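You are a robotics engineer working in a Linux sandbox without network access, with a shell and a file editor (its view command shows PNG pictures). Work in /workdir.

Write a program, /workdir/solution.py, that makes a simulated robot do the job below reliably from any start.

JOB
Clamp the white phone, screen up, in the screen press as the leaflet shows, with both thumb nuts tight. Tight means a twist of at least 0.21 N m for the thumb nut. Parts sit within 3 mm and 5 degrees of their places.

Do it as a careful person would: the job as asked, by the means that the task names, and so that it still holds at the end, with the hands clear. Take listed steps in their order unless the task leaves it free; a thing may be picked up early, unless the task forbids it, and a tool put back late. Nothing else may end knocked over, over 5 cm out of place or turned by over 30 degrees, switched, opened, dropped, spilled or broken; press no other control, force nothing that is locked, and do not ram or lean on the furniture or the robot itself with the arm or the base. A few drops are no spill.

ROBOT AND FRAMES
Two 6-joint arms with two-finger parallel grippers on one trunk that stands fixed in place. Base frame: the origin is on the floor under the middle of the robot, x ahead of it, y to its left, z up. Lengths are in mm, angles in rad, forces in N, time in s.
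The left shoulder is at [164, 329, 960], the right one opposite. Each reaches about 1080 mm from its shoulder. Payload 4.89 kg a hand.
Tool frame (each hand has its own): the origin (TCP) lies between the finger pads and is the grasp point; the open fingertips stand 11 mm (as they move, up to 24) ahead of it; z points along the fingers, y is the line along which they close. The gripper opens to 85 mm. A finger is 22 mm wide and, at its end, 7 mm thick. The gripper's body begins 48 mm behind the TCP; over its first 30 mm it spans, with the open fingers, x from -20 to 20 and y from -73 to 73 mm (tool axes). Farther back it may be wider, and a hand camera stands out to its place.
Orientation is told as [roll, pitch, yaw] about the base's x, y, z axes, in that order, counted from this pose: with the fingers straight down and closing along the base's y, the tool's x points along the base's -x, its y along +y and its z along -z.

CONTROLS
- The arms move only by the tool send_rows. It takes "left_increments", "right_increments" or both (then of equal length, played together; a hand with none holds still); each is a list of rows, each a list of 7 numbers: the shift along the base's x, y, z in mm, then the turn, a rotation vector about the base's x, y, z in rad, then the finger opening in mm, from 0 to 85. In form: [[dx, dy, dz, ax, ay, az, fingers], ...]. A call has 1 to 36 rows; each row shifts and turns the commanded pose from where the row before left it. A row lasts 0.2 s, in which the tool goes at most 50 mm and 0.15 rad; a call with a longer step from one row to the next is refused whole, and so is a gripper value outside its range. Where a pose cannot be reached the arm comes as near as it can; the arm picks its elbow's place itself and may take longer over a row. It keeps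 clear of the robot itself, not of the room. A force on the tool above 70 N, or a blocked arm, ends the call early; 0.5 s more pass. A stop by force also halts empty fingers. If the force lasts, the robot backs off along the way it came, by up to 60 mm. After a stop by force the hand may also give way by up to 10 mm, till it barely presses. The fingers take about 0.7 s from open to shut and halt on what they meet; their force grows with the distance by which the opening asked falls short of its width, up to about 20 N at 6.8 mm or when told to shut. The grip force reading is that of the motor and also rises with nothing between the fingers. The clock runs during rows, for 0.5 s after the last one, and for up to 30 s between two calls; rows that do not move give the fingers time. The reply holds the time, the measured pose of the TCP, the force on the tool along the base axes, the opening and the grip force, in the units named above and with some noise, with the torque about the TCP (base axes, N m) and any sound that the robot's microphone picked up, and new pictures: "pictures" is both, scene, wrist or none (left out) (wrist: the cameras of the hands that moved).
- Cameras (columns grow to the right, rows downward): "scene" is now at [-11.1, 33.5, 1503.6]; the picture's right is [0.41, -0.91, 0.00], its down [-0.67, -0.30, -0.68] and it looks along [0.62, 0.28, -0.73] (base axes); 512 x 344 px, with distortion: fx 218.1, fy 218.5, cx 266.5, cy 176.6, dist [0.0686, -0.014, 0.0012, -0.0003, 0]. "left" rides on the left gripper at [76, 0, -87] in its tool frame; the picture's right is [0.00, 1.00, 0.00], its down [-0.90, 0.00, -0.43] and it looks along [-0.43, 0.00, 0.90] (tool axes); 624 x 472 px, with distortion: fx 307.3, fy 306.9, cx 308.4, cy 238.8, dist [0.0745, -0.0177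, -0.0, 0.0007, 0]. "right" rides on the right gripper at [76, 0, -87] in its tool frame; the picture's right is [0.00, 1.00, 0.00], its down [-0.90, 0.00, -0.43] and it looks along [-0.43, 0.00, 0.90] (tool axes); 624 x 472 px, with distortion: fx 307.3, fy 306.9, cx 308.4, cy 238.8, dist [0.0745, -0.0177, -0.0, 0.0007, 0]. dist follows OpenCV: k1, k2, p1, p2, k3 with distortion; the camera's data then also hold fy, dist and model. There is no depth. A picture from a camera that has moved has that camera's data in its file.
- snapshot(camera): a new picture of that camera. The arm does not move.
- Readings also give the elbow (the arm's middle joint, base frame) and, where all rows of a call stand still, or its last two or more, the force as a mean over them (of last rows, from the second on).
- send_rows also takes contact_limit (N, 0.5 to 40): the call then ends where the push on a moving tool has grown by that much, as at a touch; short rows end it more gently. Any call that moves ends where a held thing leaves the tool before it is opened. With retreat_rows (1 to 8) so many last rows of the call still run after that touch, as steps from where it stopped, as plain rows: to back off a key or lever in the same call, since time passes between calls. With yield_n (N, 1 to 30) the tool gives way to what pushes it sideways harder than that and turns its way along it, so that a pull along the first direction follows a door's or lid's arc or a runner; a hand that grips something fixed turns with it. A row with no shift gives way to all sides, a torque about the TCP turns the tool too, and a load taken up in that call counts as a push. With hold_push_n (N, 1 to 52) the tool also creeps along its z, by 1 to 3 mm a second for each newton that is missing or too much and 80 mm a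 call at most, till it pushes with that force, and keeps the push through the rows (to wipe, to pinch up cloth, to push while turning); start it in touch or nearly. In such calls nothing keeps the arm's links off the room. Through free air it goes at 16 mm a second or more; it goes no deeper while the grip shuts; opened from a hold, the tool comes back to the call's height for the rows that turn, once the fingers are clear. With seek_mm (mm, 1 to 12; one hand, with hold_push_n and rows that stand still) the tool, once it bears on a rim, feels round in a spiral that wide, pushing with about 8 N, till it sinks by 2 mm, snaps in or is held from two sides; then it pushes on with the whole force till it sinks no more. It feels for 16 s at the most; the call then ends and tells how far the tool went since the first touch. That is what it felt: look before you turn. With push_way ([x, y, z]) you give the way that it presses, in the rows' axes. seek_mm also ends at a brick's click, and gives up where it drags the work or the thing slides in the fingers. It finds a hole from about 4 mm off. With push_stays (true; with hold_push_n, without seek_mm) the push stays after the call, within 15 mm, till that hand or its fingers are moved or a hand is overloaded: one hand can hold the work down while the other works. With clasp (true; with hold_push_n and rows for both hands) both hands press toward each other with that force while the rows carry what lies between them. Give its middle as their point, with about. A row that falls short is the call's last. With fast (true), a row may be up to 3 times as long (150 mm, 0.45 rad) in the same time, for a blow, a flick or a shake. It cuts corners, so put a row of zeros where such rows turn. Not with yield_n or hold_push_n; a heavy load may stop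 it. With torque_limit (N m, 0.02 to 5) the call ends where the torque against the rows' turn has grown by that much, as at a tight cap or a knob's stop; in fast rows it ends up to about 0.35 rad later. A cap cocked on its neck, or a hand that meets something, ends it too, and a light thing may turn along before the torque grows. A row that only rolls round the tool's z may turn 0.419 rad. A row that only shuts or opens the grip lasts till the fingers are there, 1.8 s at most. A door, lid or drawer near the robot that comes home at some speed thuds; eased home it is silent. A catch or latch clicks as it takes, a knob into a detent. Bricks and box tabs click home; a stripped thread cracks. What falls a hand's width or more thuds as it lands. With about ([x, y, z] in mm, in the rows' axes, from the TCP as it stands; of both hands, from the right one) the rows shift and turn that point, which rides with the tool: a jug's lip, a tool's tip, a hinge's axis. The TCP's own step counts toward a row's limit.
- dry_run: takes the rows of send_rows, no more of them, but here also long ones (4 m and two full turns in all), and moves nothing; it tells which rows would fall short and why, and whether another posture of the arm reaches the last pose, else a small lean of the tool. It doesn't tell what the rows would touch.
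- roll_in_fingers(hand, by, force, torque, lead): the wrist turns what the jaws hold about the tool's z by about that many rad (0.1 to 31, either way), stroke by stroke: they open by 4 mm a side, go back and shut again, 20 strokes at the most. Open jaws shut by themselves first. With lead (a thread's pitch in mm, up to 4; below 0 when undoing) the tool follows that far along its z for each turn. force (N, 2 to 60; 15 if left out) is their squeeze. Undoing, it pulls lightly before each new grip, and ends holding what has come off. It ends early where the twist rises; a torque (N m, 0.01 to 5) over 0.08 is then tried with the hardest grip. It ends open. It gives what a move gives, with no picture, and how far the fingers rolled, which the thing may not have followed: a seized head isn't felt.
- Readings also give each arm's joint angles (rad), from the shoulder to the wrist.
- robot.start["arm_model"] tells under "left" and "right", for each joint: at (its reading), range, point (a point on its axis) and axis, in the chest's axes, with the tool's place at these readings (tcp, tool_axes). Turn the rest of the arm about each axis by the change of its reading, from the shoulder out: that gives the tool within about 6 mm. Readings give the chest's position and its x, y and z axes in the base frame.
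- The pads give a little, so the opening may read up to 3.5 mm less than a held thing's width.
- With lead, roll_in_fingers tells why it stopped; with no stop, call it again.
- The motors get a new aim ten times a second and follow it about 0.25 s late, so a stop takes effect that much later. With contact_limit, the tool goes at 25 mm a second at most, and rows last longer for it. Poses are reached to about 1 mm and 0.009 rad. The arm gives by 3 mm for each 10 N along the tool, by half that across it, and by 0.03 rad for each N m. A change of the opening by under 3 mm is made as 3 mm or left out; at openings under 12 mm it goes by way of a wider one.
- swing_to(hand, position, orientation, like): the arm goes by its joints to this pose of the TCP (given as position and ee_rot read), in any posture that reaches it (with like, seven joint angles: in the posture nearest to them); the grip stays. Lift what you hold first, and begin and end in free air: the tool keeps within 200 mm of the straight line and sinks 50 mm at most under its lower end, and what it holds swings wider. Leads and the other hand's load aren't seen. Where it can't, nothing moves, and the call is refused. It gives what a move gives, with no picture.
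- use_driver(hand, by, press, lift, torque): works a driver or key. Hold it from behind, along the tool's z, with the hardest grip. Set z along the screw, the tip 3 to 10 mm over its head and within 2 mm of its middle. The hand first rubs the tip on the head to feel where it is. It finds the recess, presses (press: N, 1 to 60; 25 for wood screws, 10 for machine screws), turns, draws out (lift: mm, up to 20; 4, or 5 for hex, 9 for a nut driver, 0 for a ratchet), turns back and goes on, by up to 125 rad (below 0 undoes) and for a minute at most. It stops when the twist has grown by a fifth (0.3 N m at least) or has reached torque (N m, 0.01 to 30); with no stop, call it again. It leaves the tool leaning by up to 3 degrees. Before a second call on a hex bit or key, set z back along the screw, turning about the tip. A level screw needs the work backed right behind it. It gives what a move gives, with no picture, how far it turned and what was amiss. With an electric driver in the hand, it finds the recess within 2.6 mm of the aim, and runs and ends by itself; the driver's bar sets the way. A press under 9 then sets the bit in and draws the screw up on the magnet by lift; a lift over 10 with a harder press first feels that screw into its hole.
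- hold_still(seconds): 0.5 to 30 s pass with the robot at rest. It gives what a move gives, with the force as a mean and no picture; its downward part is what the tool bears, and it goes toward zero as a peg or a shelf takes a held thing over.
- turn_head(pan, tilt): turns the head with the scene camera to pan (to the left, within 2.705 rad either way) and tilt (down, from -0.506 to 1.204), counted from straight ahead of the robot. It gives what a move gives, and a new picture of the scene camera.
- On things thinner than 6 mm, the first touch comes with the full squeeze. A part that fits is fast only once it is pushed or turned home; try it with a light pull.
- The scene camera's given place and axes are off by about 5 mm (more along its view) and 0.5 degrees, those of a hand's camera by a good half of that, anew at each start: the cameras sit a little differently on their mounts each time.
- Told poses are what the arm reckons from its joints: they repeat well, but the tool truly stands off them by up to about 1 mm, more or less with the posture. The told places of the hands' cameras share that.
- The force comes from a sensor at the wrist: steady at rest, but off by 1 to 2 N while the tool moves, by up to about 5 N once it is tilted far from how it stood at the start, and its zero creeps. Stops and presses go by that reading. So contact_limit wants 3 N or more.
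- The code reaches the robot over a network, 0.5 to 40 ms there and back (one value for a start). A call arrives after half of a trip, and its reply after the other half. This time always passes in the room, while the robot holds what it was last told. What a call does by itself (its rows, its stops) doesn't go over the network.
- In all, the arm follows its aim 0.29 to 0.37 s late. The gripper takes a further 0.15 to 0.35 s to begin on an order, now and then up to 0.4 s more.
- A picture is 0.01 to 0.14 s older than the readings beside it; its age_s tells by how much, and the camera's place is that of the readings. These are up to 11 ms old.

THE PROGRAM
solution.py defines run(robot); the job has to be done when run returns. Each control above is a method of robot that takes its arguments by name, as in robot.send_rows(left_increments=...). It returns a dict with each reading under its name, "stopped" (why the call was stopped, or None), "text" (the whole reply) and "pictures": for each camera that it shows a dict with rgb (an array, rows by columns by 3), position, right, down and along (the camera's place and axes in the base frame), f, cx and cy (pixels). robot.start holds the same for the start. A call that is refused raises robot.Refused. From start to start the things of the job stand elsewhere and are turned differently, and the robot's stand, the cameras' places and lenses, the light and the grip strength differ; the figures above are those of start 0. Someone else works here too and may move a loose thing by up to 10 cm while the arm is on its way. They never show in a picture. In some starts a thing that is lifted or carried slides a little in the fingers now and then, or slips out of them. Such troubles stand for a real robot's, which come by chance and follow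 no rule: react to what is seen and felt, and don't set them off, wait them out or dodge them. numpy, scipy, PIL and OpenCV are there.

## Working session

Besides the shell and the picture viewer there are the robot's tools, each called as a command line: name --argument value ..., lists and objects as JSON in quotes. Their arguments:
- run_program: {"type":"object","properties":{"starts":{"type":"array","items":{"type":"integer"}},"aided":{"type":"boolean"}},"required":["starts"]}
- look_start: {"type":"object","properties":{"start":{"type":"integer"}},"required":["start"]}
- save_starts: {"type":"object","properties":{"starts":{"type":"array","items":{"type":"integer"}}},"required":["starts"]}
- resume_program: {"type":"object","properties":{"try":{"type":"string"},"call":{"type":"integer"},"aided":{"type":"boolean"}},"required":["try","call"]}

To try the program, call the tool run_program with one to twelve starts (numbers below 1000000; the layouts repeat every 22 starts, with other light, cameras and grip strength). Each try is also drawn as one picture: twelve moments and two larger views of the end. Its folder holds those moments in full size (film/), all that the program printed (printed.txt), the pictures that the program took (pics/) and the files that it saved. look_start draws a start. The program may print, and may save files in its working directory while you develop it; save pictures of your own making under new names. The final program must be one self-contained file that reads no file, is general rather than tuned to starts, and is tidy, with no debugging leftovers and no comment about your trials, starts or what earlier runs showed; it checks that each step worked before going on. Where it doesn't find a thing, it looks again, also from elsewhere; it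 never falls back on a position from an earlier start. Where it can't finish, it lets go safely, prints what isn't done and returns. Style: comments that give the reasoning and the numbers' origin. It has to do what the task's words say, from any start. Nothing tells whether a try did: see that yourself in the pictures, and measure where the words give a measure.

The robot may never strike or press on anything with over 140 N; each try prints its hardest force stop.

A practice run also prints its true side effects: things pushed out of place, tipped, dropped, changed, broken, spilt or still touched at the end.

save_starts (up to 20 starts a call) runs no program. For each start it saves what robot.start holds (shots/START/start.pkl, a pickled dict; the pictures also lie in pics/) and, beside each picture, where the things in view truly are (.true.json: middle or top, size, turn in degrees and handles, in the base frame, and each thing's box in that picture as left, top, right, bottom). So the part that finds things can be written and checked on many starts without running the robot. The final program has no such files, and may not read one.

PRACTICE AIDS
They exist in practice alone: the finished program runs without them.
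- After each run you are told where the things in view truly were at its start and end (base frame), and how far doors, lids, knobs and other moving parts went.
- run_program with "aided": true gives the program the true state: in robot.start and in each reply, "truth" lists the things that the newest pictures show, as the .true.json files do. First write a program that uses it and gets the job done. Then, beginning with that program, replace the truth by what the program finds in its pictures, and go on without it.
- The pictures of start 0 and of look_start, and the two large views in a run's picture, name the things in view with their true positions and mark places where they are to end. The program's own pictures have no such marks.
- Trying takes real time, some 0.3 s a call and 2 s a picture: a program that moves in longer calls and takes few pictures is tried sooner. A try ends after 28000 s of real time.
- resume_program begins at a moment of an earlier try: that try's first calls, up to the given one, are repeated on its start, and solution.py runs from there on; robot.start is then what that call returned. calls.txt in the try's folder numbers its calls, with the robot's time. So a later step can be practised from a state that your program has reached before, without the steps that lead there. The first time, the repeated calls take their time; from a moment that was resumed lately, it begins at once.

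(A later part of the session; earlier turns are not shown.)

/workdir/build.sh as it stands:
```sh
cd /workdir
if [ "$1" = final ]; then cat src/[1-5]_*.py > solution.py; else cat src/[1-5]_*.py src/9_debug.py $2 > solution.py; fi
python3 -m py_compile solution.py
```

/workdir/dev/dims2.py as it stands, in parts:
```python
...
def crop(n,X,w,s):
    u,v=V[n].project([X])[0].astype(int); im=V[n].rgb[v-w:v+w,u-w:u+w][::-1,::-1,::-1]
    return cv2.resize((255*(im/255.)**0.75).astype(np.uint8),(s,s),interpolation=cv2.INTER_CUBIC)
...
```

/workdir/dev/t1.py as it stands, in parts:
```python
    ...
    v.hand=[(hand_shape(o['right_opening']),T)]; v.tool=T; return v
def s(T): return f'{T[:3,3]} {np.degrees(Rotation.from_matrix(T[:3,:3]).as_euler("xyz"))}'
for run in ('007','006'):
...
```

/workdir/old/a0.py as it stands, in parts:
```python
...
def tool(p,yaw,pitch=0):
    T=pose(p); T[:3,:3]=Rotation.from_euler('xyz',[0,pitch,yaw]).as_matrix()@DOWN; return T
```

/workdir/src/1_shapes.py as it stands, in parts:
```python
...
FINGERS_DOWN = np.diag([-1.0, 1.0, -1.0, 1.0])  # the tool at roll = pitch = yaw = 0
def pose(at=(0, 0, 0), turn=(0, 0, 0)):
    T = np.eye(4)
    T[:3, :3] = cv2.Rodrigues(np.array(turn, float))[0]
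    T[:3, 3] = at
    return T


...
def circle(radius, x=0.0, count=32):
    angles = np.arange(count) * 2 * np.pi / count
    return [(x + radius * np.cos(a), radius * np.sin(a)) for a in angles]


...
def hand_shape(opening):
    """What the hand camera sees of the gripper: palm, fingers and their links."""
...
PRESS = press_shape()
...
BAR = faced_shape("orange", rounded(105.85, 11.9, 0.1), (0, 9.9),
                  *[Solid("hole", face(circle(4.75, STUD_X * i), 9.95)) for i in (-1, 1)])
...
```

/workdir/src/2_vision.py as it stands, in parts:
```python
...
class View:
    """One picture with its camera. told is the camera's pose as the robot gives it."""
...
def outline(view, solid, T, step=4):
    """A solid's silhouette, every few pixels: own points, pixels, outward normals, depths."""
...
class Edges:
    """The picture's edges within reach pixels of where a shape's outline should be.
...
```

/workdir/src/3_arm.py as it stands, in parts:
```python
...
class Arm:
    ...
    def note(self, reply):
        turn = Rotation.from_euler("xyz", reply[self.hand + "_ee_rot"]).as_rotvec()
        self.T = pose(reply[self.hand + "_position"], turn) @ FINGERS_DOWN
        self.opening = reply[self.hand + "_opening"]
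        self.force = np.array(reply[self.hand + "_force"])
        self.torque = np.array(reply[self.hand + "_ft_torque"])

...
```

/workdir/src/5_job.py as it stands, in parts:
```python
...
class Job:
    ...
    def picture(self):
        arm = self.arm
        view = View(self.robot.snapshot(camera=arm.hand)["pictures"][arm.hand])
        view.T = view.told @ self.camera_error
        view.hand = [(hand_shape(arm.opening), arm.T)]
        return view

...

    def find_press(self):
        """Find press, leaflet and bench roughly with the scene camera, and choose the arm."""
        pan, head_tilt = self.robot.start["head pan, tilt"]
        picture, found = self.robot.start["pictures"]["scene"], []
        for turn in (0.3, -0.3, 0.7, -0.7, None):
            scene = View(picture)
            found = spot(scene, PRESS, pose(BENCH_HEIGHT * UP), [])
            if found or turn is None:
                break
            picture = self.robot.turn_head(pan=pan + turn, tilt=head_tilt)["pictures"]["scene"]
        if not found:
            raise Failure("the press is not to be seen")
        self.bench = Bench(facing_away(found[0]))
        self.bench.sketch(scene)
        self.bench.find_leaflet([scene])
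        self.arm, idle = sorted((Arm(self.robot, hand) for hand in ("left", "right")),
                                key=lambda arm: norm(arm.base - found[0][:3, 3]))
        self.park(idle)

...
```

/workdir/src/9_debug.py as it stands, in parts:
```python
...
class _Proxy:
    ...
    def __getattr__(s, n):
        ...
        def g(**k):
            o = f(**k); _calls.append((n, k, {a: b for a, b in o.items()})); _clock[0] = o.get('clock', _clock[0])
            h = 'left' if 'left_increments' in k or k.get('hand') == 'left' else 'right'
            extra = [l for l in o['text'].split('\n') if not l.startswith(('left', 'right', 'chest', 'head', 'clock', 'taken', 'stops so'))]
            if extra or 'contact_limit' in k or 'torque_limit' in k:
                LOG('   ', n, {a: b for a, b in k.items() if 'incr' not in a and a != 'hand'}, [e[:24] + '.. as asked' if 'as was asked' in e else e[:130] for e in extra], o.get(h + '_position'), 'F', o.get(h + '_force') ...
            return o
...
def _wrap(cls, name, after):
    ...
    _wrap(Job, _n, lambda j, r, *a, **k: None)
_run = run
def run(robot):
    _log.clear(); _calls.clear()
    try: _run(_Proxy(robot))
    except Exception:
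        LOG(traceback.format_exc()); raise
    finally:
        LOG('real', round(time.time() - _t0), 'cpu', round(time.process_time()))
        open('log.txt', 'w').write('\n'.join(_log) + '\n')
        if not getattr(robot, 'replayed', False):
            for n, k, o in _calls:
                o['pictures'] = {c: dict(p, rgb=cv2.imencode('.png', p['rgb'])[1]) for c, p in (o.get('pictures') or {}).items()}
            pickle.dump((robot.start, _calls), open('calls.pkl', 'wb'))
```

run_program --starts '[0,1,4,7,11,14]'

```text
start 0: the program ran to its end; ended at 1953 s after 908 calls; force stops 0; side effects: none; picture: runs/016_start0/film.png
truly, at the start (base frame, mm): green pad middle [687.0, 661.0, 744.0], turned -145.0 degrees; white phone middle [466.0, 522.0, 745.0], turned -93.0 degrees; red pad middle [879.0, 296.0, 744.0], turned 134.0 degrees; pressure plate middle [810.0, 207.0, 748.0], turned 121.0 degrees; bridge bar middle [625.0, 282.0, 745.0], turned 135.0 degrees; thumb nut middle [582.0, 571.0, 747.0], turned -17.0 degrees; thumb nut middle [593.0, 448.0, 747.0], turned 5.0 degrees; cleaning tray middle [399.0, 732.0, 754.0], turned -45.0 degrees
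truly, at the end (base frame, mm): green pad middle [731.0, 497.0, 756.0], turned 135.0 degrees; white phone middle [731.0, 498.0, 765.0], turned -45.0 degrees; red pad middle [731.0, 497.0, 773.0], turned 135.0 degrees; pressure plate middle [731.0, 497.0, 785.0], turned 135.0 degrees; bridge bar middle [731.0, 496.0, 799.0], turned 135.0 degrees; thumb nut middle [667.0, 561.0, 811.0], turned -114.0 degrees; thumb nut middle [794.0, 433.0, 811.0], turned -83.0 degrees
fitting the red pad: the red pad is not seen clearly in the fingers; trying again
fitting the red pad: the red pad is not seen clearly in the fingers; trying again
fitting the red pad: the red pad is not seen clearly in the fingers; trying again
fitting the red pad: stopped in row 6 (left hand): the held thing left the tool; the commanded pose is now the measured one; trying again
fitting the red pad: the red pad is not seen clearly in the fingers; trying again
fitting the red pad: the red pad is not seen clearly in the fingers; trying again
fitting the red pad: the red pad is not seen clearly in the fingers; trying again
fitting the bridge bar: the bridge bar does not go in; trying again
fitting the bridge bar: the bridge bar is not where it was; trying again
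fitting the bridge bar: the bridge bar does not go in; trying again
fitting the bridge bar: the bridge bar is not where it was; trying again
fitting the bridge bar: the bridge bar does not go in; trying again
fitting the bridge bar: stopped in row 6 (left hand): the held thing left the tool; the commanded pose is now the measured one; trying again
fitting the bridge bar: the bridge bar does not go in; trying again
fitting the bridge bar: the bridge bar does not go in; trying again
fitting the bridge bar: the bridge bar is not where it was; trying again
fitting the bridge bar: the bridge bar does not go in; trying again
fitting the first thumb nut: the arm fell short; trying again
fitting the second thumb nut: the arm fell short; trying again
The phone is clamped; each thumb nut took a twist of 0.24 N m or more.

start 1: the program ran to its end; ended at 603 s after 260 calls; force stops 0; side effects: none; picture: runs/016_start1/film.png
truly, at the start (base frame, mm): green pad middle [849.0, 2.0, 744.0], turned -23.0 degrees; white phone middle [714.0, -61.0, 745.0], turned 93.0 degrees; red pad middle [820.0, -464.0, 744.0], turned 172.0 degrees; pressure plate middle [762.0, -302.0, 748.0], turned 123.0 degrees; bridge bar middle [642.0, -211.0, 745.0], turned 96.0 degrees; thumb nut middle [952.0, -103.0, 747.0], turned -47.0 degrees; thumb nut middle [739.0, -171.0, 747.0], turned 139.0 degrees
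truly, at the end (base frame, mm): green pad middle [868.0, -216.0, 756.0], turned -90.0 degrees; white phone middle [868.0, -215.0, 765.0], turned 90.0 degrees; red pad middle [868.0, -215.0, 773.0], turned -90.0 degrees; pressure plate middle [868.0, -215.0, 785.0], turned 90.0 degrees; bridge bar middle [868.0, -214.0, 799.0], turned 90.0 degrees; thumb nut middle [868.0, -125.0, 810.0], turned 167.0 degrees; thumb nut middle [739.0, -171.0, 747.0], turned 139.0 degrees; microfibre cloth middle [823.0, 495.0, 742.0], its own corners [[644.0, 627.0, 741.0], [687.0, 318.0, 741.0], [1002.0, 366.0, 741.0], [957.0, 667.0, 741.0]], 99% lying open
fitting the phone: the phone is not where it was; trying again
fitting the first thumb nut: the arm fell short; trying again
fitting the first thumb nut: the arm fell short; trying again
fitting the first thumb nut: stopped in row 5 (right hand): the held thing left the tool; the commanded pose is now the measured one; trying again
Stopped: the first thumb nut is not to be found. Not done: first thumb nut, second thumb nut, tightening, last check.

start 4: the program ran to its end; ended at 565 s after 236 calls; force stops 0; side effects: none; picture: runs/016_start4/film.png
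truly, at the start (base frame, mm): green pad middle [877.0, -30.0, 744.0], turned -87.0 degrees; white phone middle [725.0, -156.0, 745.0], turned -83.0 degrees; red pad middle [871.0, -452.0, 744.0], turned 133.0 degrees; pressure plate middle [732.0, -421.0, 748.0], turned 108.0 degrees; bridge bar middle [644.0, -87.0, 745.0], turned -98.0 degrees; thumb nut middle [966.0, -184.0, 747.0], turned 62.0 degrees; thumb nut middle [980.0, -133.0, 747.0], turned 98.0 degrees
truly, at the end (base frame, mm): green pad middle [868.0, -214.0, 756.0], turned -90.0 degrees; white phone middle [868.0, -215.0, 765.0], turned -90.0 degrees; red pad middle [868.0, -215.0, 773.0], turned 90.0 degrees; pressure plate middle [868.0, -216.0, 785.0], turned 90.0 degrees; bridge bar middle [868.0, -214.0, 798.0], turned -90.0 degrees; thumb nut middle [966.0, -184.0, 747.0], turned 62.0 degrees; thumb nut middle [868.0, -125.0, 810.0], turned -9.0 degrees
fitting the first thumb nut: the arm fell short; trying again
fitting the first thumb nut: the arm fell short; trying again
fitting the first thumb nut: stopped in row 5 (right hand): the held thing left the tool; the commanded pose is now the measured one; trying again
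Stopped: the first thumb nut is not to be found. Not done: first thumb nut, second thumb nut, tightening, last check.

start 7: the program ran to its end; ended at 1959 s after 853 calls; force stops 0; side effects: none; picture: runs/016_start7/film.png
truly, at the start (base frame, mm): green pad middle [905.0, -67.0, 744.0], turned 3.0 degrees; white phone middle [745.0, -22.0, 745.0], turned 108.0 degrees; red pad middle [956.0, -479.0, 744.0], turned -99.0 degrees; pressure plate middle [719.0, -426.0, 748.0], turned -22.0 degrees; bridge bar middle [690.0, -222.0, 745.0], turned -82.0 degrees; thumb nut middle [782.0, -171.0, 747.0], turned 155.0 degrees; thumb nut middle [773.0, -277.0, 747.0], turned -130.0 degrees
truly, at the end (base frame, mm): green pad middle [868.0, -216.0, 756.0], turned -90.0 degrees; white phone middle [868.0, -215.0, 765.0], turned 90.0 degrees; red pad middle [868.0, -215.0, 773.0], turned -90.0 degrees; pressure plate middle [868.0, -215.0, 785.0], turned -90.0 degrees; bridge bar middle [868.0, -214.0, 799.0], turned -91.0 degrees; thumb nut middle [868.0, -125.0, 807.0], turned -88.0 degrees; thumb nut middle [868.0, -305.0, 816.0], turned 45.0 degrees; swab tube middle [718.0, 730.0, 779.0], turned -90.0 degrees; microfibre cloth middle [823.0, 495.0, 742.0], its own corners [[644.0, 627.0, 741.0], [687.0, 318.0, 741.0], [1002.0, 366.0, 741.0], [957.0, 667.0, 741.0]], 99% lying open
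fitting the bridge bar: the bridge bar does not go in; trying again
fitting the bridge bar: the bridge bar has slid far in the fingers; trying again
fitting the bridge bar: the bridge bar does not go in; trying again
fitting the bridge bar: the bridge bar has slid far in the fingers; trying again
fitting the bridge bar: the bridge bar does not go in; trying again
fitting the bridge bar: the bridge bar has slid far in the fingers; trying again
fitting the bridge bar: the bridge bar has slid far in the fingers; trying again
fitting the bridge bar: the bridge bar has slid far in the fingers; trying again
fitting the first thumb nut: the arm fell short; trying again
fitting the first thumb nut: the arm fell short; trying again
Stopped: fitting the second thumb nut did not work out. Not done: second thumb nut, tightening, last check.

start 11: the program ran to its end; ended at 266 s after 135 calls; force stops 0; side effects: none; picture: runs/016_start11/film.png
truly, at the start (base frame, mm): green pad middle [1040.0, -41.0, 744.0], turned -167.0 degrees; white phone middle [779.0, -65.0, 745.0], turned -6.0 degrees; red pad middle [902.0, -476.0, 744.0], turned 65.0 degrees; pressure plate middle [761.0, -509.0, 748.0], turned -66.0 degrees; bridge bar middle [705.0, -223.0, 745.0], turned -104.0 degrees; thumb nut middle [800.0, -180.0, 747.0], turned 163.0 degrees; thumb nut middle [808.0, -318.0, 747.0], turned 104.0 degrees; cleaning tray middle [850.0, 135.0, 754.0], turned -90.0 degrees
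truly, at the end (base frame, mm): green pad middle [918.0, -265.0, 756.0], turned -90.0 degrees; white phone middle [918.0, -265.0, 765.0], turned -90.0 degrees; red pad middle [918.0, -265.0, 773.0], turned 90.0 degrees; pressure plate middle [761.0, -509.0, 748.0], turned -66.0 degrees; bridge bar middle [705.0, -223.0, 745.0], turned -104.0 degrees; thumb nut middle [800.0, -180.0, 747.0], turned 163.0 degrees; thumb nut middle [803.0, -319.0, 747.0], turned 105.0 degrees; microfibre cloth middle [873.0, 445.0, 742.0], its own corners [[694.0, 577.0, 741.0], [737.0, 268.0, 741.0], [1052.0, 316.0, 741.0], [1007.0, 617.0, 741.0]], 99% lying open; swab tube middle [768.0, 680.0, 779.0], turned -90.0 degrees
fitting the green pad: stopped in row 14 (right hand): the held thing left the tool; the commanded pose is now the measured one; trying again
fitting the red pad: the red pad is not seen clearly in the fingers; trying again
fitting the red pad: stopped in row 9 (right hand): the held thing left the tool; the commanded pose is now the measured one; trying again
fitting the red pad: the red pad is not seen clearly in the fingers; trying again
Stopped: there is no room to lay the red pad down. Not done: red pad, pressure plate, bridge bar, first thumb nut, second thumb nut, tightening, last check.

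start 14: the program ran to its end; ended at 1742 s after 433 calls; force stops 0; side effects: none; picture: runs/016_start14/film.png
truly, at the start (base frame, mm): green pad middle [774.0, -76.0, 744.0], turned -100.0 degrees; white phone middle [958.0, -231.0, 745.0], turned -102.0 degrees; red pad middle [915.0, -424.0, 744.0], turned -114.0 degrees; pressure plate middle [707.0, -444.0, 748.0], turned 139.0 degrees; bridge bar middle [650.0, -245.0, 745.0], turned -91.0 degrees; thumb nut middle [695.0, 17.0, 747.0], turned -149.0 degrees; thumb nut middle [825.0, -514.0, 747.0], turned -4.0 degrees; cleaning tray middle [800.0, 185.0, 754.0], turned -90.0 degrees
truly, at the end (base frame, mm): green pad middle [868.0, -215.0, 756.0], turned -90.0 degrees; white phone middle [868.0, -215.0, 765.0], turned -90.0 degrees; red pad middle [868.0, -215.0, 773.0], turned -90.0 degrees; pressure plate middle [868.0, -215.0, 785.0], turned 90.0 degrees; bridge bar middle [868.0, -215.0, 799.0], turned -91.0 degrees; thumb nut middle [868.0, -305.0, 816.0], turned -93.0 degrees; thumb nut middle [868.0, -125.0, 807.0], turned 144.0 degrees; swab tube middle [718.0, 730.0, 779.0], turned -90.0 degrees; microfibre cloth middle [823.0, 495.0, 742.0], its own corners [[644.0, 627.0, 741.0], [687.0, 318.0, 741.0], [1002.0, 366.0, 741.0], [957.0, 667.0, 741.0]], 99% lying open
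fitting the pressure plate: the pressure plate is not where it was; trying again
fitting the first thumb nut: the arm fell short; trying again
fitting the first thumb nut: the arm fell short; trying again
Stopped: fitting the second thumb nut did not work out. Not done: second thumb nut, tightening, last check.
```

```bash
cd /workdir; ls runs | tail -6; for d in $(ls -d runs/* | tail -6); do echo $d; cat $d/printed.txt | cut -c1-200 | uniq -c | tail -8; tail -1 $d/log.txt; done
```

```text
016_start0
016_start1
016_start11
016_start14
016_start4
016_start7
runs/016_start0
      1 fitting the bridge bar: the bridge bar does not go in; trying again
      1 fitting the bridge bar: stopped in row 6 (left hand): the held thing left the tool; the commanded pose is now the measured one; trying again
      2 fitting the bridge bar: the bridge bar does not go in; trying again
      1 fitting the bridge bar: the bridge bar is not where it was; trying again
      1 fitting the bridge bar: the bridge bar does not go in; trying again
      1 fitting the first thumb nut: the arm fell short; trying again
      1 fitting the second thumb nut: the arm fell short; trying again
      1 The phone is clamped; each thumb nut took a twist of 0.24 N m or more.
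1953.0 #908 real 1986 cpu 52
runs/016_start1
      1 fitting the phone: the phone is not where it was; trying again
      2 fitting the first thumb nut: the arm fell short; trying again
      1 fitting the first thumb nut: stopped in row 5 (right hand): the held thing left the tool; the commanded pose is now the measured one; trying again
      1 Stopped: the first thumb nut is not to be found. Not done: first thumb nut, second thumb nut, tightening, last check.
 602.6 #260 real 574 cpu 20
runs/016_start11
      1 fitting the green pad: stopped in row 14 (right hand): the held thing left the tool; the commanded pose is now the measured one; trying again
      1 fitting the red pad: the red pad is not seen clearly in the fingers; trying again
      1 fitting the red pad: stopped in row 9 (right hand): the held thing left the tool; the commanded pose is now the measured one; trying again
      1 fitting the red pad: the red pad is not seen clearly in the fingers; trying again
      1 Stopped: there is no room to lay the red pad down. Not done: red pad, pressure plate, bridge bar, first thumb nut, second thumb nut, tightening, last check.
 266.5 #135 real 305 cpu 18
runs/016_start14
      1 fitting the pressure plate: the pressure plate is not where it was; trying again
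      2 fitting the first thumb nut: the arm fell short; trying again
      1 Stopped: fitting the second thumb nut did not work out. Not done: second thumb nut, tightening, last check.
1742.2 #433 real 1751 cpu 25
runs/016_start4
      2 fitting the first thumb nut: the arm fell short; trying again
      1 fitting the first thumb nut: stopped in row 5 (right hand): the held thing left the tool; the commanded pose is now the measured one; trying again
      1 Stopped: the first thumb nut is not to be found. Not done: first thumb nut, second thumb nut, tightening, last check.
 564.6 #236 real 539 cpu 17
runs/016_start7
      1 fitting the bridge bar: the bridge bar does not go in; trying again
      1 fitting the bridge bar: the bridge bar has slid far in the fingers; trying again
      1 fitting the bridge bar: the bridge bar does not go in; trying again
      1 fitting the bridge bar: the bridge bar has slid far in the fingers; trying again
      1 fitting the bridge bar: the bridge bar does not go in; trying again
      3 fitting the bridge bar: the bridge bar has slid far in the fingers; trying again
      2 fitting the first thumb nut: the arm fell short; trying again
      1 Stopped: fitting the second thumb nut did not work out. Not done: second thumb nut, tightening, last check.
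1959.3 #853 real 1986 cpu 39
```

```bash
cd /workdir && grep -n -A32 "mount ('bridge bar',) done True" runs/016_start14/log.txt | cut -c1-210 | cut -d- -f2-; echo; grep -A44 "mount ('bridge bar',) done True" runs/016_start4/log.txt | grep -v -E "measure_held|contact_limit" | cut -c1-210
```

```text
70: 270.2 #144 mount ('bridge bar',) done True
 275.1 #146 locate first thumb nut [ 824.49 -514.56  740.79] [  0.    0.  -90.1] local [299.01 -42.62   0.16] [0. 0. 0.]
 286.9 #152     send_rows {'contact_limit': 8} [] [823.1, -509.4, 768.0] F [0.1, -0.7, 2.1] T [0.21, 0.03, 0.02] 41.6
 290.8 #155 measure_held slid [ 1.09 -0.42 -0.59] [ 0.4 -0.5 -0. ] at [300.28 -43.16  30.87] [ 0.4 -0.5 -0. ] m 0.85
 290.8 #155 pick first thumb nut exact=False grasp [-5.14 -1.47 27.4 ] [  0.2 -20.1  15.1] open 26.7 slack 185 side 3
 300.4 #157     send_rows {'contact_limit': 8} [] [827.2, -388.3, 768.0] F [-1.8, -1.1, 7.0] T [0.19, 0.08, 0.03] 26.7
 303.6 #159 put_aside () done 
 303.6 #159 mount ('first thumb nut',) done False
 311.2 #162 locate first thumb nut [ 828.39 -394.14  740.77] [  0.    0.  -90.1] local [178.58 -38.84   0.14] [ 0.  0. -0.]
 321.1 #168     send_rows {'contact_limit': 8} [] [828.3, -394.3, 768.1] F [0.1, 0.0, 0.9] T [0.0, 0.02, 0.0] 41.6
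 324.3 #171 measure_held slid [ 0.66  0.07 -0.33] [-0.3 -0.3  0. ] at [179.07 -39.03  31.38] [-0.3 -0.3  0. ] m 0.86
 324.3 #171 pick first thumb nut exact=True grasp [-0.07  0.07 27.56] [-0.2  0.2 75.3] open 28.8 slack 154 side 33
 329.6 #173 measure_held slid [-0.1   0.06 -0.01] [-0.4 -0.1 -0. ] at [-92.46  -1.67  83.32] [-0.   0.1 89.2] m 0.85
 332.5 #175     send_rows {'contact_limit': 7} [] [867.3, -125.8, 844.6] F [0.5, 0.3, -0.1] T [-0.02, 0.06, 0.01] 28.8
 332.5 #176 measure_held slid [-0.25 -0.02 -0.27] [-0.5  0.2 -0. ] at [-89.88  -0.52  76.16] [-0.1  0.4 89.2] m 0.79
 335.2 #178     send_rows {'contact_limit': 7} [] [867.6, -125.7, 839.0] F [0.0, -0.2, 5.2] T [0.02, 0.06, 0.01] 28.8
 343.4 #181 set_in ('first thumb nut',) done 
 343.4 #181 mount ('first thumb nut',) done False
 349.6 #184 locate first thumb nut [ 867.68 -125.33  811.01] [  -0.1    0.4 -138.3] local [-90.27   0.16  70.39] [ -0.1   0.4 -48.2]
 361.4 #190     send_rows {'contact_limit': 8} [] [867.8, -125.6, 837.8] F [-0.1, 0.6, 0.1] T [-0.07, -0.02, 0.01] 42.4
 430.0 #191     roll_in_fingers {'lead': 1.25, 'by': 31} ['fingers rolled: 19.373', 'strokes: 7'] [867.9, -124.8, 834.8] F [0.2, 0.1, 0.9] T [0.0, 0.02, 0.01] 41.2
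 431.8 #192 !! run_down the arm fell short
 434.6 #194 recover () done 
 444.1 #197 locate first thumb nut [ 866.66 -125.43  810.22] [  -0.4    0.1 -138.3] local [-90.16  -0.86  69.6 ] [ -0.4   0.1 -48.2]
 457.3 #204     send_rows {'contact_limit': 8} [] [868.1, -125.8, 837.6] F [0.4, 0.2, 0.1] T [0.0, 0.06, 0.0] 43.3
 528.8 #207     roll_in_fingers {'lead': 1.25, 'by': 31} ['fingers rolled: 19.373', 'strokes: 7'] [867.6, -125.4, 833.8] F [0.2, 0.1, 0.5] T [-0.01, 0.03, 0.01] 43.5
 530.5 #208 !! run_down the arm fell short
 533.4 #210 recover () done 
 542.9 #213 locate first thumb nut [ 865.45 -125.45  809.18] [  -0.9   -0.3 -138.3] local [-90.14  -2.07  68.57] [ -0.9  -0.3 -48.2]
 555.9 #220     send_rows {'contact_limit': 8} [] [868.2, -125.3, 836.2] F [0.4, 0.2, 0.9] T [-0.01, 0.05, 0.01] 42.4
 631.2 #223     roll_in_fingers {'lead': 1.25, 'by': np.float64(26.473362836373788)} ['fingers rolled: 16.389', 'strokes: 8', 'stopped: it turns too hard, or the strokes slip, at about 0.39 N m'] [867.7, -1
 632.7 #224 run_down ('first thumb nut',) done 
 632.7 #224 mount ('first thumb nut',) done False

 260.1 #143 mount ('bridge bar',) done True
 263.8 #145 locate first thumb nut [ 979.78 -131.94  739.96] [  0.   -0.1 -90.2] local [-82.66 112.24  -0.01] [ 0.  -0.1 -0. ]
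 278.4 #156 pick first thumb nut exact=False grasp [ 1.05 -4.31 27.39] [ -0.2 -15.2 104.8] open 28.9 slack 25 side 250
 287.9 #160 put_aside () done 
 287.9 #160 mount ('first thumb nut',) done False
 292.7 #163 locate first thumb nut [ 948.42 -239.27  739.94] [  0.3  -0.  -90.2] local [24.78 81.25 -0.03] [ 0.3 -0.  -0. ]
 305.1 #172 pick first thumb nut exact=True grasp [-0.14 -0.41 27.53] [-0.3  0.2 90. ] open 28.9 slack 15 side 169
 323.8 #183 set_in ('first thumb nut',) done 
 323.8 #183 mount ('first thumb nut',) done False
 329.8 #186 locate first thumb nut [ 867.14 -124.3   810.8 ] [   0.1    0.3 -153.1] local [-89.92  -0.42  70.82] [  0.1   0.3 -62.9]
 405.8 #191     roll_in_fingers {'lead': 1.25, 'by': 31} ['fingers rolled: 19.373', 'strokes: 7'] [868.0, -124.8, 835.9] F [-0.8, -0.3, 1.2] T [0.04, -0.13, 0.01] 43.9
 407.5 #192 !! run_down the arm fell short
 410.2 #194 recover () done 
 420.2 #197 locate first thumb nut [ 866.   -123.92  810.08] [  -0.1   -0.1 -153.1] local [-90.3   -1.56  70.1 ] [ -0.1  -0.1 -62.9]
 499.4 #204     roll_in_fingers {'lead': 1.25, 'by': 31} ['fingers rolled: 19.373', 'strokes: 7'] [868.3, -124.4, 833.6] F [-1.1, -0.7, 1.3] T [0.1, -0.17, 0.01] 41.2
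 501.0 #205 !! run_down the arm fell short
 503.8 #207 recover () done 
 513.4 #210 locate first thumb nut [ 864.93 -124.17  808.98] [  -0.4   -0.7 -153.1] local [-90.04  -2.63  69.  ] [ -0.4  -0.7 -62.9]
 525.4 #218     send_rows {} ['stopped in row 5 (right hand): the held thing left the tool; the commanded pose is now the measured one'] [867.0, -124.2, 863.3] F [-0.2, -0.1, -0.4] T [0.02, -0.04, 0.0] 0.0
 525.4 #218 !! pick stopped in row 5 (right hand): the held thing left the tool; the commanded pose is now the measured one
 528.1 #220 recover () done 
 541.6 #227 survey ('first thumb nut',) edges -2000 370.0 -270.0 second th [ 966. -184.  740.]; first thu [ 874. -118.  797.]
 552.0 #231 survey ('first thumb nut',) edges -2000 370.0 -270.0 second th [ 965. -184.  740.]; first thu [ 874. -118.  797.]
 557.5 #233 !! locate the first thumb nut is not to be found
 560.3 #235 recover () done 
 564.6 #236 withdraw () done 
 564.6 #236 real 539 cpu 17
```

```bash
cd /workdir && grep -A26 "mount ('pressure plate',) done True" runs/016_start0/log.txt | cut -c1-190; echo; grep -A16 "mount ('pressure plate',) done True" runs/016_start7/log.txt | cut -c1-190; grep -h "measure_press" runs/016*/log.txt | cut -c1-200
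```

```text
 484.4 #263 mount ('pressure plate',) done True
 488.9 #265 survey ('bridge bar',) edges -2000 368.0 -270.0 first thu [580. 570. 740.]; second th [592. 449. 740.]; bridge ba [624. 282. 745.]
 493.3 #267 locate bridge bar [624.76 282.66 739.84] [  0.    0.  -44.7] local [  75.91 -226.85    0.04] [ 0.   0.  -0.1]
 506.5 #274     send_rows {'contact_limit': 8} [] [624.6, 282.8, 765.0] F [-0.2, -0.5, 0.1] T [0.05, -0.03, 0.01] 36.0
 509.9 #277 measure_held slid [-0.18  0.26  0.99] [-0.1  0.   0.1] at [  74.95 -227.07   32.97] [-0.1  0.  -0.1] m 0.88
 509.9 #277 pick bridge bar exact=True grasp [ 0.29  0.05 25.21] [-0.1  0.1 -0.1] open 24.0 slack 345 side 247
 514.3 #279 measure_held slid [-0.53  0.12 -0.36] [-0.   0.2  0.1] at [-1.08 -0.23 86.62] [ 0.3  0.1 -0.1] m 0.76
 520.4 #284     send_rows {'contact_limit': 7} [] [729.8, 497.3, 841.1] F [0.2, 0.3, -1.2] T [-0.05, 0.03, 0.01] 24.0
 520.4 #285 measure_held slid [-3.56  0.43 -0.19] [-0.1  0.2  0.2] at [-3.8   0.08 75.89] [-0.3  0.2 -0.1] m 0.77
 523.2 #287     send_rows {'contact_limit': 7} ['stopped in row 4 (left h.. as asked'] [732.5, 494.8, 837.8] F [-0.1, 0.1, 0.0] T [-0.15, -0.14, 0.01] 24.0
 523.2 #288 measure_held slid [-4.19  0.3  -0.05] [-0.1  0.2  0.2] at [-0.71  0.22 72.73] [ 0.1  0.1 -0. ] m 0.79
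 524.6 #290 measure_held slid [-5.93  0.47 -0.01] [-0.1  0.4  0.2] at [-2.38  0.18 76.97] [ 0.1  0.2 -0.1] m 0.80
 527.4 #292     send_rows {'contact_limit': 7} ['stopped in row 4 (left h.. as asked'] [734.2, 493.7, 837.9] F [-0.3, -0.1, 0.4] T [0.09, 0.07, 0.02] 24.0
 527.4 #293 measure_held slid [-6.76  0.25 -0.18] [-0.   0.3  0.2] at [-1.3   0.64 72.69] [ 0.2  0.2 -0. ] m 0.83
 528.8 #295 measure_held slid [-7.43  0.2  -0.27] [-0.   0.3  0.2] at [-1.76  0.18 76.61] [ 0.1  0.2 -0. ] m 0.84
 535.9 #301     send_rows {'contact_limit': 7} ['stopped in row 4 (left h.. as asked'] [735.7, 491.8, 838.0] F [0.5, -0.3, 0.3] T [0.03, 0.03, 0.0] 24.0
 535.9 #302 measure_held slid [-7.37  0.52 -0.39] [-0.1  0.3  0.2] at [ 0.5   0.56 72.58] [0.1 0.2 0. ] m 0.84
 537.2 #304 measure_held slid [-8.49  0.51  0.22] [-0.1  0.2  0.2] at [-0.55  0.48 77.09] [0.1 0.  0. ] m 0.84
 542.0 #308     send_rows {'contact_limit': 7} ['stopped in row 4 (left h.. as asked'] [734.8, 491.9, 838.0] F [0.4, 0.2, 0.5] T [-0.01, 0.09, 0.01] 24.0
 542.0 #309 measure_held slid [-8.46  0.76 -0.25] [-0.1  0.2  0.2] at [-1.3   0.29 72.73] [ 0.1  0.1 -0. ] m 0.83
 543.4 #311 measure_held slid [-9.65  0.39 -0.18] [-0.1  0.3  0.2] at [-2.64 -0.12 76.79] [ 0.1  0.2 -0. ] m 0.84
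 549.4 #316     send_rows {'contact_limit': 7} ['stopped in row 4 (left h.. as asked'] [736.9, 491.0, 837.8] F [0.2, 0.4, -0.3] T [0.0, 0.04, -0.02] 24.0
 549.4 #317 measure_held slid [-9.32  0.32  0.01] [-0.1  0.3  0.3] at [-0.04  0.64 72.78] [0.1 0.2 0. ] m 0.86
 550.8 #319 measure_held slid [-9.6   0.46 -0.31] [-0.1  0.4  0.3] at [-0.31  0.5  76.26] [0.1 0.2 0. ] m 0.83
 554.4 #322     send_rows {'contact_limit': 7} ['stopped in row 4 (left h.. as asked'] [736.2, 490.5, 837.8] F [-0.1, -0.3, 0.6] T [0.07, 0.06, -0.03] 24.0
 554.4 #323 measure_held slid [-9.53  0.39  0.05] [-0.1  0.3  0.3] at [-0.4  -0.09 72.82] [0.2 0.2 0. ] m 0.88
 555.8 #324 !! set_in the bridge bar does not go in

 237.4 #129 mount ('pressure plate',) done True
 241.5 #131 locate bridge bar [ 688.65 -222.    740.22] [  0.9  -0.  -81.7] local [   5.37 -177.96    0.42] [ 0.9 -0.   7.7]
 253.0 #137     send_rows {'contact_limit': 8} [] [688.5, -221.4, 765.1] F [-0.4, -0.3, -0.1] T [0.03, -0.03, 0.01] 36.0
 256.3 #140 measure_held slid [-0.61  0.02  0.93] [-0.  -0.3  0.2] at [   4.73 -178.     33.16] [-0.  -0.3  7.9] m 0.94
 256.3 #140 pick bridge bar exact=True grasp [-0.39 -0.13 25.37] [ 0.3  0.2 -0.1] open 24.0 slack 267 side 182
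 260.3 #142 measure_held slid [-2.81  0.13 -0.03] [-0.   0.   0.3] at [-0.52  0.36 83.33] [-0.   0.3  0.4] m 0.80
 266.2 #147     send_rows {'contact_limit': 7} [] [866.6, -217.0, 840.6] F [-0.3, 0.0, -1.4] T [-0.01, -0.02, 0.0] 24.0
 266.2 #148 measure_held slid [-3.59 -0.03  0.02] [ 0.  -0.1  0.3] at [-1.19  0.18 75.48] [ 0.1  0.2 -0. ] m 0.76
 269.8 #151     send_rows {'contact_limit': 7} ['stopped in row 4 (right .. as asked'] [866.5, -218.0, 838.1] F [-0.7, 0.5, 0.5] T [-0.16, -0.07, 0.0] 24.0
 269.8 #152 measure_held slid [-6.28  0.12  0.21] [-0.  -0.2  0.3] at [-2.84  0.23 73.18] [ 0.1 -0.1 -0. ] m 0.80
 271.1 #154 measure_held slid [-7.89  0.25 -0.28] [-0.1 -0.3  0.3] at [-4.2   0.01 76.7 ] [-0.1 -0.1 -0. ] m 0.81
 273.9 #156     send_rows {'contact_limit': 7} ['stopped in row 4 (right .. as asked'] [866.8, -222.2, 838.1] F [-0.6, -0.3, 0.0] T [-0.05, -0.07, 0.01] 24.0
 273.9 #157 measure_held slid [-10.06   0.01   0.21] [-0.  -0.4  0.3] at [-2.46  0.35 73.2 ] [-0.  -0.1  0. ] m 0.83
 275.2 #159 measure_held slid [-9.78 -0.05  0.23] [-0.  -0.3  0.3] at [-1.98  0.48 76.92] [-0.  -0.1  0. ] m 0.82
 279.0 #162     send_rows {'contact_limit': 7} ['stopped in row 4 (right .. as asked'] [866.3, -224.9, 838.1] F [-0.6, 0.4, 0.7] T [-0.12, -0.06, 0.01] 24.0
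 279.0 #163 measure_held slid [-10.83   0.28   0.05] [-0.1 -0.3  0.3] at [-0.54  0.09 73.04] [-0.1 -0.1  0. ] m 0.84
 280.3 #165 measure_held slid [-10.84   0.08  -0.15] [-0.  -0.3  0.3] at [-0.44 -0.11 76.74] [-0.  -0.1  0. ] m 0.84
  33.0 #13  measure_press press [729.94 497.5  739.8 ] [ -0.    0.  -44.6] leaflet [-78. 192.   0.] [ 0.  0. -3.] edges -2000 372.0 -272.0 cam [ 1.53 -0.92  1.49] [-0.1 -0.2 -0.2]
  35.4 #13  measure_press press [ 868.33 -215.1   740.23] [ -0.   -0.  -90.3] leaflet [-84. 178.   0.] [0. 0. 6.] edges -2000 372.0 -270.0 cam [-0.63  1.13 -0.14] [-0.  -0.2  0.3]
  34.4 #13  measure_press press [ 916.91 -265.32  739.16] [ -0.   -0.  -89.9] leaflet [102. 128.   0.] [0. 0. 3.] edges -2000 382.0 -276.0 cam [1.98 1.28 1.47] [-0.4 -0.1 -0.2]
  37.6 #13  measure_press press [ 867.42 -215.6   740.62] [ -0.   -0.  -90.1] leaflet [ 52. 186.   0.] [0.  0.  7.5] edges -2000 368.0 -272.0 cam [-1.19 -2.82 -0.33] [-0.3  0.1  0.2]
  34.5 #13  measure_press press [ 867.26 -214.22  739.98] [ -0.    0.  -90.2] leaflet [ 48. 164.   0.] [0.  0.  1.5] edges -2000 366.0 -268.0 cam [ 3.17 -3.94 -0.87] [-0.1 -0.  -0. ]
  34.6 #13  measure_press press [ 866.56 -214.9   739.78] [ -0.   -0.  -89.4] leaflet [ 32. 170.   0.] [ 0.   0.  -4.5] edges -2000 366.0 -272.0 cam [-2.36 -2.27 -4.51] [-0.4  0.2 -0. ]
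```

```bash
cd /workdir && cat > dev/lib.py <<'E'
import pickle,time,json,glob,sys,re
exec(''.join(open(f).read() for f in sorted(glob.glob('/workdir/src/[1-5]_*.py'))))
np.set_printoptions(precision=2,suppress=True,linewidth=200)
def S(T): return f'{T[:3,3]} {np.degrees(Rotation.from_matrix(T[:3,:3]).as_euler("xyz"))}'
def P(p,e): return pose(p,Rotation.from_euler('xyz',np.radians(e)).as_rotvec())
def nums(s): return [np.array(x.split(),float) for x in re.findall(r'\[([-0-9. e]+)\]',s)]
class Run:
    def __init__(s,d):
        s.d=d='/workdir/runs/'+d; s.start,s.calls=pickle.load(open(d+'/calls.pkl','rb')); s.log=open(d+'/log.txt').read().split('\n')
        s.hand=[l for l in s.log if 'find_press' in l][0].split()[3]
        v=nums([l for l in s.log if 'measure_press' in l][0]); s.frame=P(v[0],v[1]); s.cam=P(v[-2],v[-1])
    def arm(s,n):
        for c,k,o in s.calls[n-1::-1]:
            if s.hand+'_position' in o: return P(o[s.hand+'_position'],np.degrees(o[s.hand+'_ee_rot']))@FINGERS_DOWN,o[s.hand+'_opening']
    def view(s,n):
        p=dict(s.calls[n-1][2]['pictures'][s.hand]); p['rgb']=cv2.imdecode(p['rgb'],1)
        v=View(p); v.T=v.told@s.cam; v.tool,v.opening=s.arm(n); v.hand=[(hand_shape(v.opening),v.tool)]; v.n=n; return v
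    def snaps(s): return [i+1 for i,c in enumerate(s.calls) if c[0]=='snapshot']
def draw(v,things=(),edges=(),z=2,crop=None):
    im=cv2.resize(v.rgb[:,:,::-1].astype(np.uint8),None,fx=z,fy=z,interpolation=cv2.INTER_CUBIC)
    def dot(p,c): cv2.circle(im,tuple(int(round(a)) for a in (np.array(p)+.5)*z-.5),1 if z>1.5 else 0,c,-1)
    for sh,T in things:
        for so in sh.solids:
            r=outline(v,so,T,step=5)
            if r and (so.traced or sh is PRESS): [dot(p,(255,255,255)) for p in r[1]]
    for e in edges:
        if e.count: [dot(p,(0,255,0) if w>0.2 else (0,0,255)) for p,w in zip(e.found,e.weight)]
    if crop: im=im[int(crop[1]*z):int(crop[3]*z),int(crop[0]*z):int(crop[2]*z)].copy()
    cv2.putText(im,str(v.n),(5,20),0,0.6,(0,255,255),2); return im
def save(ims,cols=3):
    ims=list(ims)
    while len(ims)%cols: ims.append(ims[0]*0)
    cv2.imwrite('/workdir/view/a.png',np.vstack([np.hstack(ims[i:i+cols]) for i in range(0,len(ims),cols)]))
E
cat > dev/t4.py <<'E'
exec(open('/workdir/dev/lib.py').read())
ims=[]
for d,ns in (('016_start0',(277,285)),('016_start7',(148,))):
  r=Run(d)
  for n in ns:
    v=r.view(n); T=v.tool@inv(pose((0,0,25.3))@FINGERS_DOWN)
    ims.append(draw(v,[(BAR,T),(PRESS,r.frame)],[Edges(v,BAR,T,[],3)],z=2,crop=(180,0,440,472)))
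save(ims)
E
python3 dev/t4.py
```

```text
Traceback (most recent call last):
  File "/workdir/dev/t4.py", line 4, in <module>
    r=Run(d)
  File "<string>", line 9, in __init__
FileNotFoundError: [Errno 2] No such file or directory: '/workdir/runs/016_start0/calls.pkl'
```

View /workdir/view/a.png

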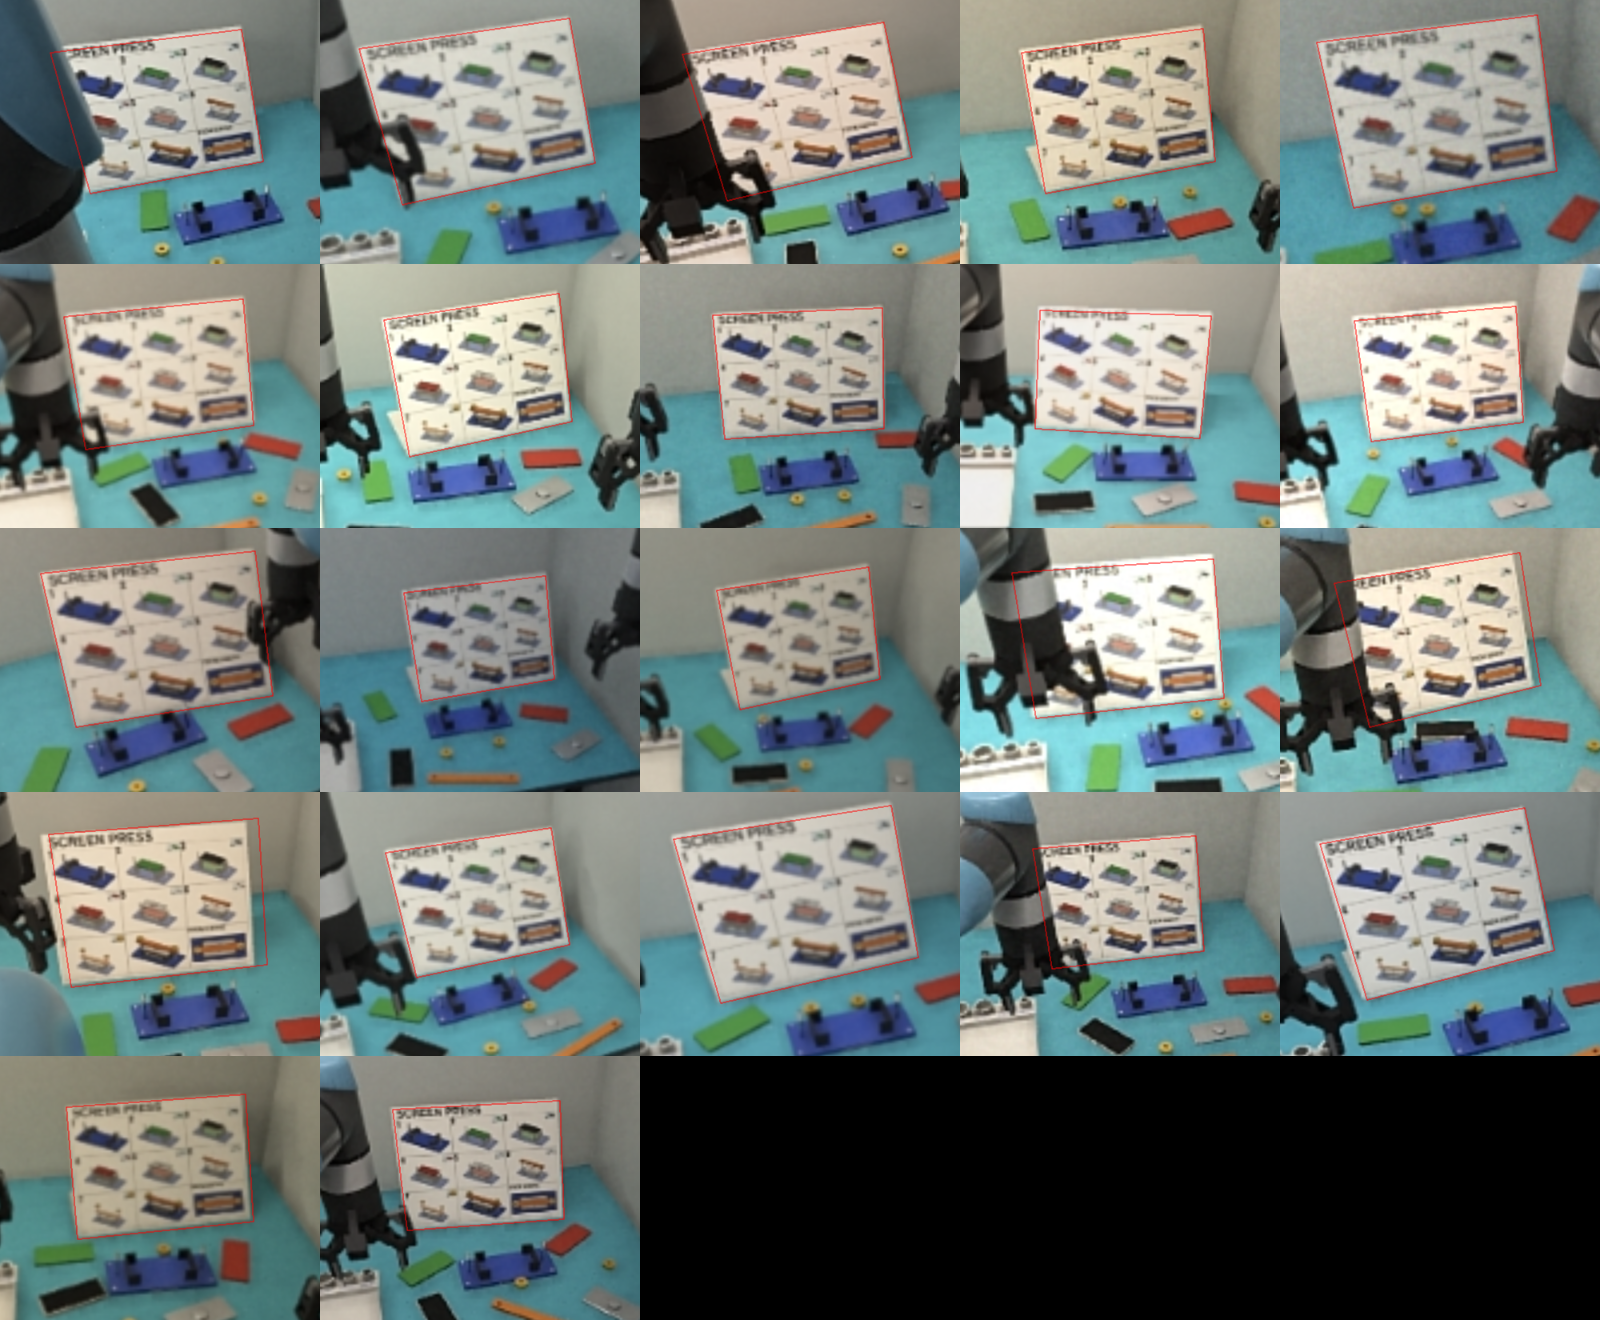

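```bash
cd /workdir && rm view/a.png; ls -la runs/016_start0 runs/016_start11 runs/011_start10 | head -40; ls runs/016_start0/pics | wc -l;  ls runs/016_start0/pics | head -12 | tr '\n' ' '; ls runs/016_start0/pics | tail -4; grep -c snapshot runs/016_start0/calls.txt; cat runs/016_start0/pics/$(ls runs/016_start0/pics | grep json | tail -1); df -h . | tail -1
```

```text
runs/011_start10:
total 1224
drwxr-xr-x  4 agent agent    4096 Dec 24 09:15 .
drwxr-xr-x 21 agent agent    4096 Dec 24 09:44 ..
-rw-r--r--  1 agent agent    5531 Jan  1  1970 calls.txt
drwxr-xr-x  2 agent agent    4096 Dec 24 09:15 film
-rw-r--r--  1 agent agent 1145925 Jan  1  1970 film.png
-rw-r--r--  1 agent agent   11887 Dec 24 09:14 log.txt
drwxr-xr-x  2 agent agent    4096 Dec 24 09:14 pics
-rw-r--r--  1 agent agent       0 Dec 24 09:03 printed.txt
-rw-r--r--  1 agent agent   67902 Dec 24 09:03 solution.py

runs/016_start0:
total 1344
drwxr-xr-x  4 agent agent    4096 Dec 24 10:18 .
drwxr-xr-x 21 agent agent    4096 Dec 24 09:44 ..
-rw-r--r--  1 agent agent   19969 Jan  1  1970 calls.txt
drwxr-xr-x  2 agent agent    4096 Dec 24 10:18 film
-rw-r--r--  1 agent agent 1195450 Jan  1  1970 film.png
-rw-r--r--  1 agent agent   43766 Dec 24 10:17 log.txt
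drwxr-xr-x  2 agent agent   20480 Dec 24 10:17 pics
-rw-r--r--  1 agent agent    1594 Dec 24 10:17 printed.txt
-rw-r--r--  1 agent agent   71076 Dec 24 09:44 solution.py

runs/016_start11:
total 1220
drwxr-xr-x  4 agent agent    4096 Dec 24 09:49 .
drwxr-xr-x 21 agent agent    4096 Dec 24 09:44 ..
-rw-r--r--  1 agent agent    2781 Jan  1  1970 calls.txt
drwxr-xr-x  2 agent agent    4096 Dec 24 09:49 film
-rw-r--r--  1 agent agent 1142574 Jan  1  1970 film.png
-rw-r--r--  1 agent agent    6670 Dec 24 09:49 log.txt
drwxr-xr-x  2 agent agent    4096 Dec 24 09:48 pics
-rw-r--r--  1 agent agent     602 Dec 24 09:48 printed.txt
-rw-r--r--  1 agent agent   71076 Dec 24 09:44 solution.py
400
000_left.json 000_left.png 000_right.json 000_right.png 000_scene.json 000_scene.png 004_left.json 004_left.png 006_left.json 006_left.png 009_left.json 009_left.png 908_left.json
908_left.png
967_left.json
967_left.png
197
{"position": [683.8, 451.5, 1024.2], "right": [-0.7164, 0.6977, 0.0015], "down": [0.6296, 0.6455, 0.4322], "along": [0.3006, 0.3106, -0.9018], "f": 307.3, "cx": 308.4, "cy": 238.8, "fy": 306.9, "dist": [0.0745, -0.0177, -0.0, 0.0007, 0], "model": "radial", "age_s": 0.043}/dev/vda        252G  1.9G   80G   3% /
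```

```bash
cd /workdir && python3 - <<'E'
s=open('dev/lib.py').read()
a=s.index("class Run:"); b=s.index("def draw")
s=s[:a]+'''_st=pickle.load(open('/workdir/shots/0/start.pkl','rb'))
MOUNT=inv(P(_st['left_position'],np.degrees(_st['left_ee_rot']))@FINGERS_DOWN)@View(_st['pictures']['left']).told
class Run:
    def __init__(s,d):
        s.name=d; s.d=d='/workdir/runs/'+d; s.log=open(d+'/log.txt').read().split('\\n')
        s.hand=[l for l in s.log if 'find_press' in l][0].split()[3]
        v=nums([l for l in s.log if 'measure_press press' in l][0]); s.frame=P(v[0],v[1]); s.cam=P(v[-2],v[-1]); s.leaflet=s.frame@P(v[2],v[3])
        s.snaps=[int(l.split()[0]) for l in open(d+'/calls.txt') if l.strip().endswith('snapshot')]
        fs=sorted(glob.glob(f'{d}/pics/*_{s.hand}.png'),key=lambda f:int(f.split('/')[-1].split('_')[0]))[1:]
        s.files=dict(zip(s.snaps,fs)); s.states={}
        try: s.states=pickle.load(open(d+'/states.pkl','rb'))
        except FileNotFoundError:
            st=pickle.load(open(f'/workdir/shots/{d.split("start")[-1]}/start.pkl','rb')); h=s.hand
            s.mount=inv(P(st[h+'_position'],np.degrees(st[h+'_ee_rot']))@FINGERS_DOWN)@View(st['pictures'][h]).told
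        else: last=s.states[max(s.states)]; s.frame,s.cam=last['frame'],last['cam']
    def view(s,n,opening=85):
        f=s.files[n]; p=json.load(open(f[:-3]+'json')); p['rgb']=cv2.imread(f)[:,:,::-1]
        v=View(p); v.T=v.told@s.cam; v.n=n
        if s.states: v.st=s.states[n]; v.tool,v.opening=v.st['tool'],v.st['opening']
        else: v.tool,v.opening=v.told@inv(s.mount),opening
        v.hand=[(hand_shape(v.opening),v.tool)]; return v
'''+s[b:]
open('dev/lib.py','w').write(s)
s=open('src/9_debug.py').read()
a=s.index("        if not getattr(robot, 'replayed'")
s=s[:a]+"        pickle.dump(_states, open('states.pkl', 'wb'))\n"
s=s.replace("_calls.append((n, k, {a: b for a, b in o.items()}))","_calls.append((n, k, {a: b for a, b in o.items() if a != 'pictures'}))")
s=s.replace("_run = run\n","""_states = {}
def _keep(j, r):
    b = j.bench; _states[len(_calls)] = dict(tool=j.arm.T, opening=j.arm.opening, frame=b.frame, cam=j.camera_error, loose=dict(b.loose), seated=dict(b.seated), leaflet=b.leaflet, held=j.held, in_hand=j.in_hand, as_picked=j.as_picked, edges=(b.left, b.right, b.front))
_wrap(Job, 'picture', _keep)
_run = run
""")
open('src/9_debug.py','w').write(s)
E
sed -i 's/r.view(n)/r.view(n,24)/' dev/t4.py; python3 dev/t4.py
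```

```text
(no output)
```

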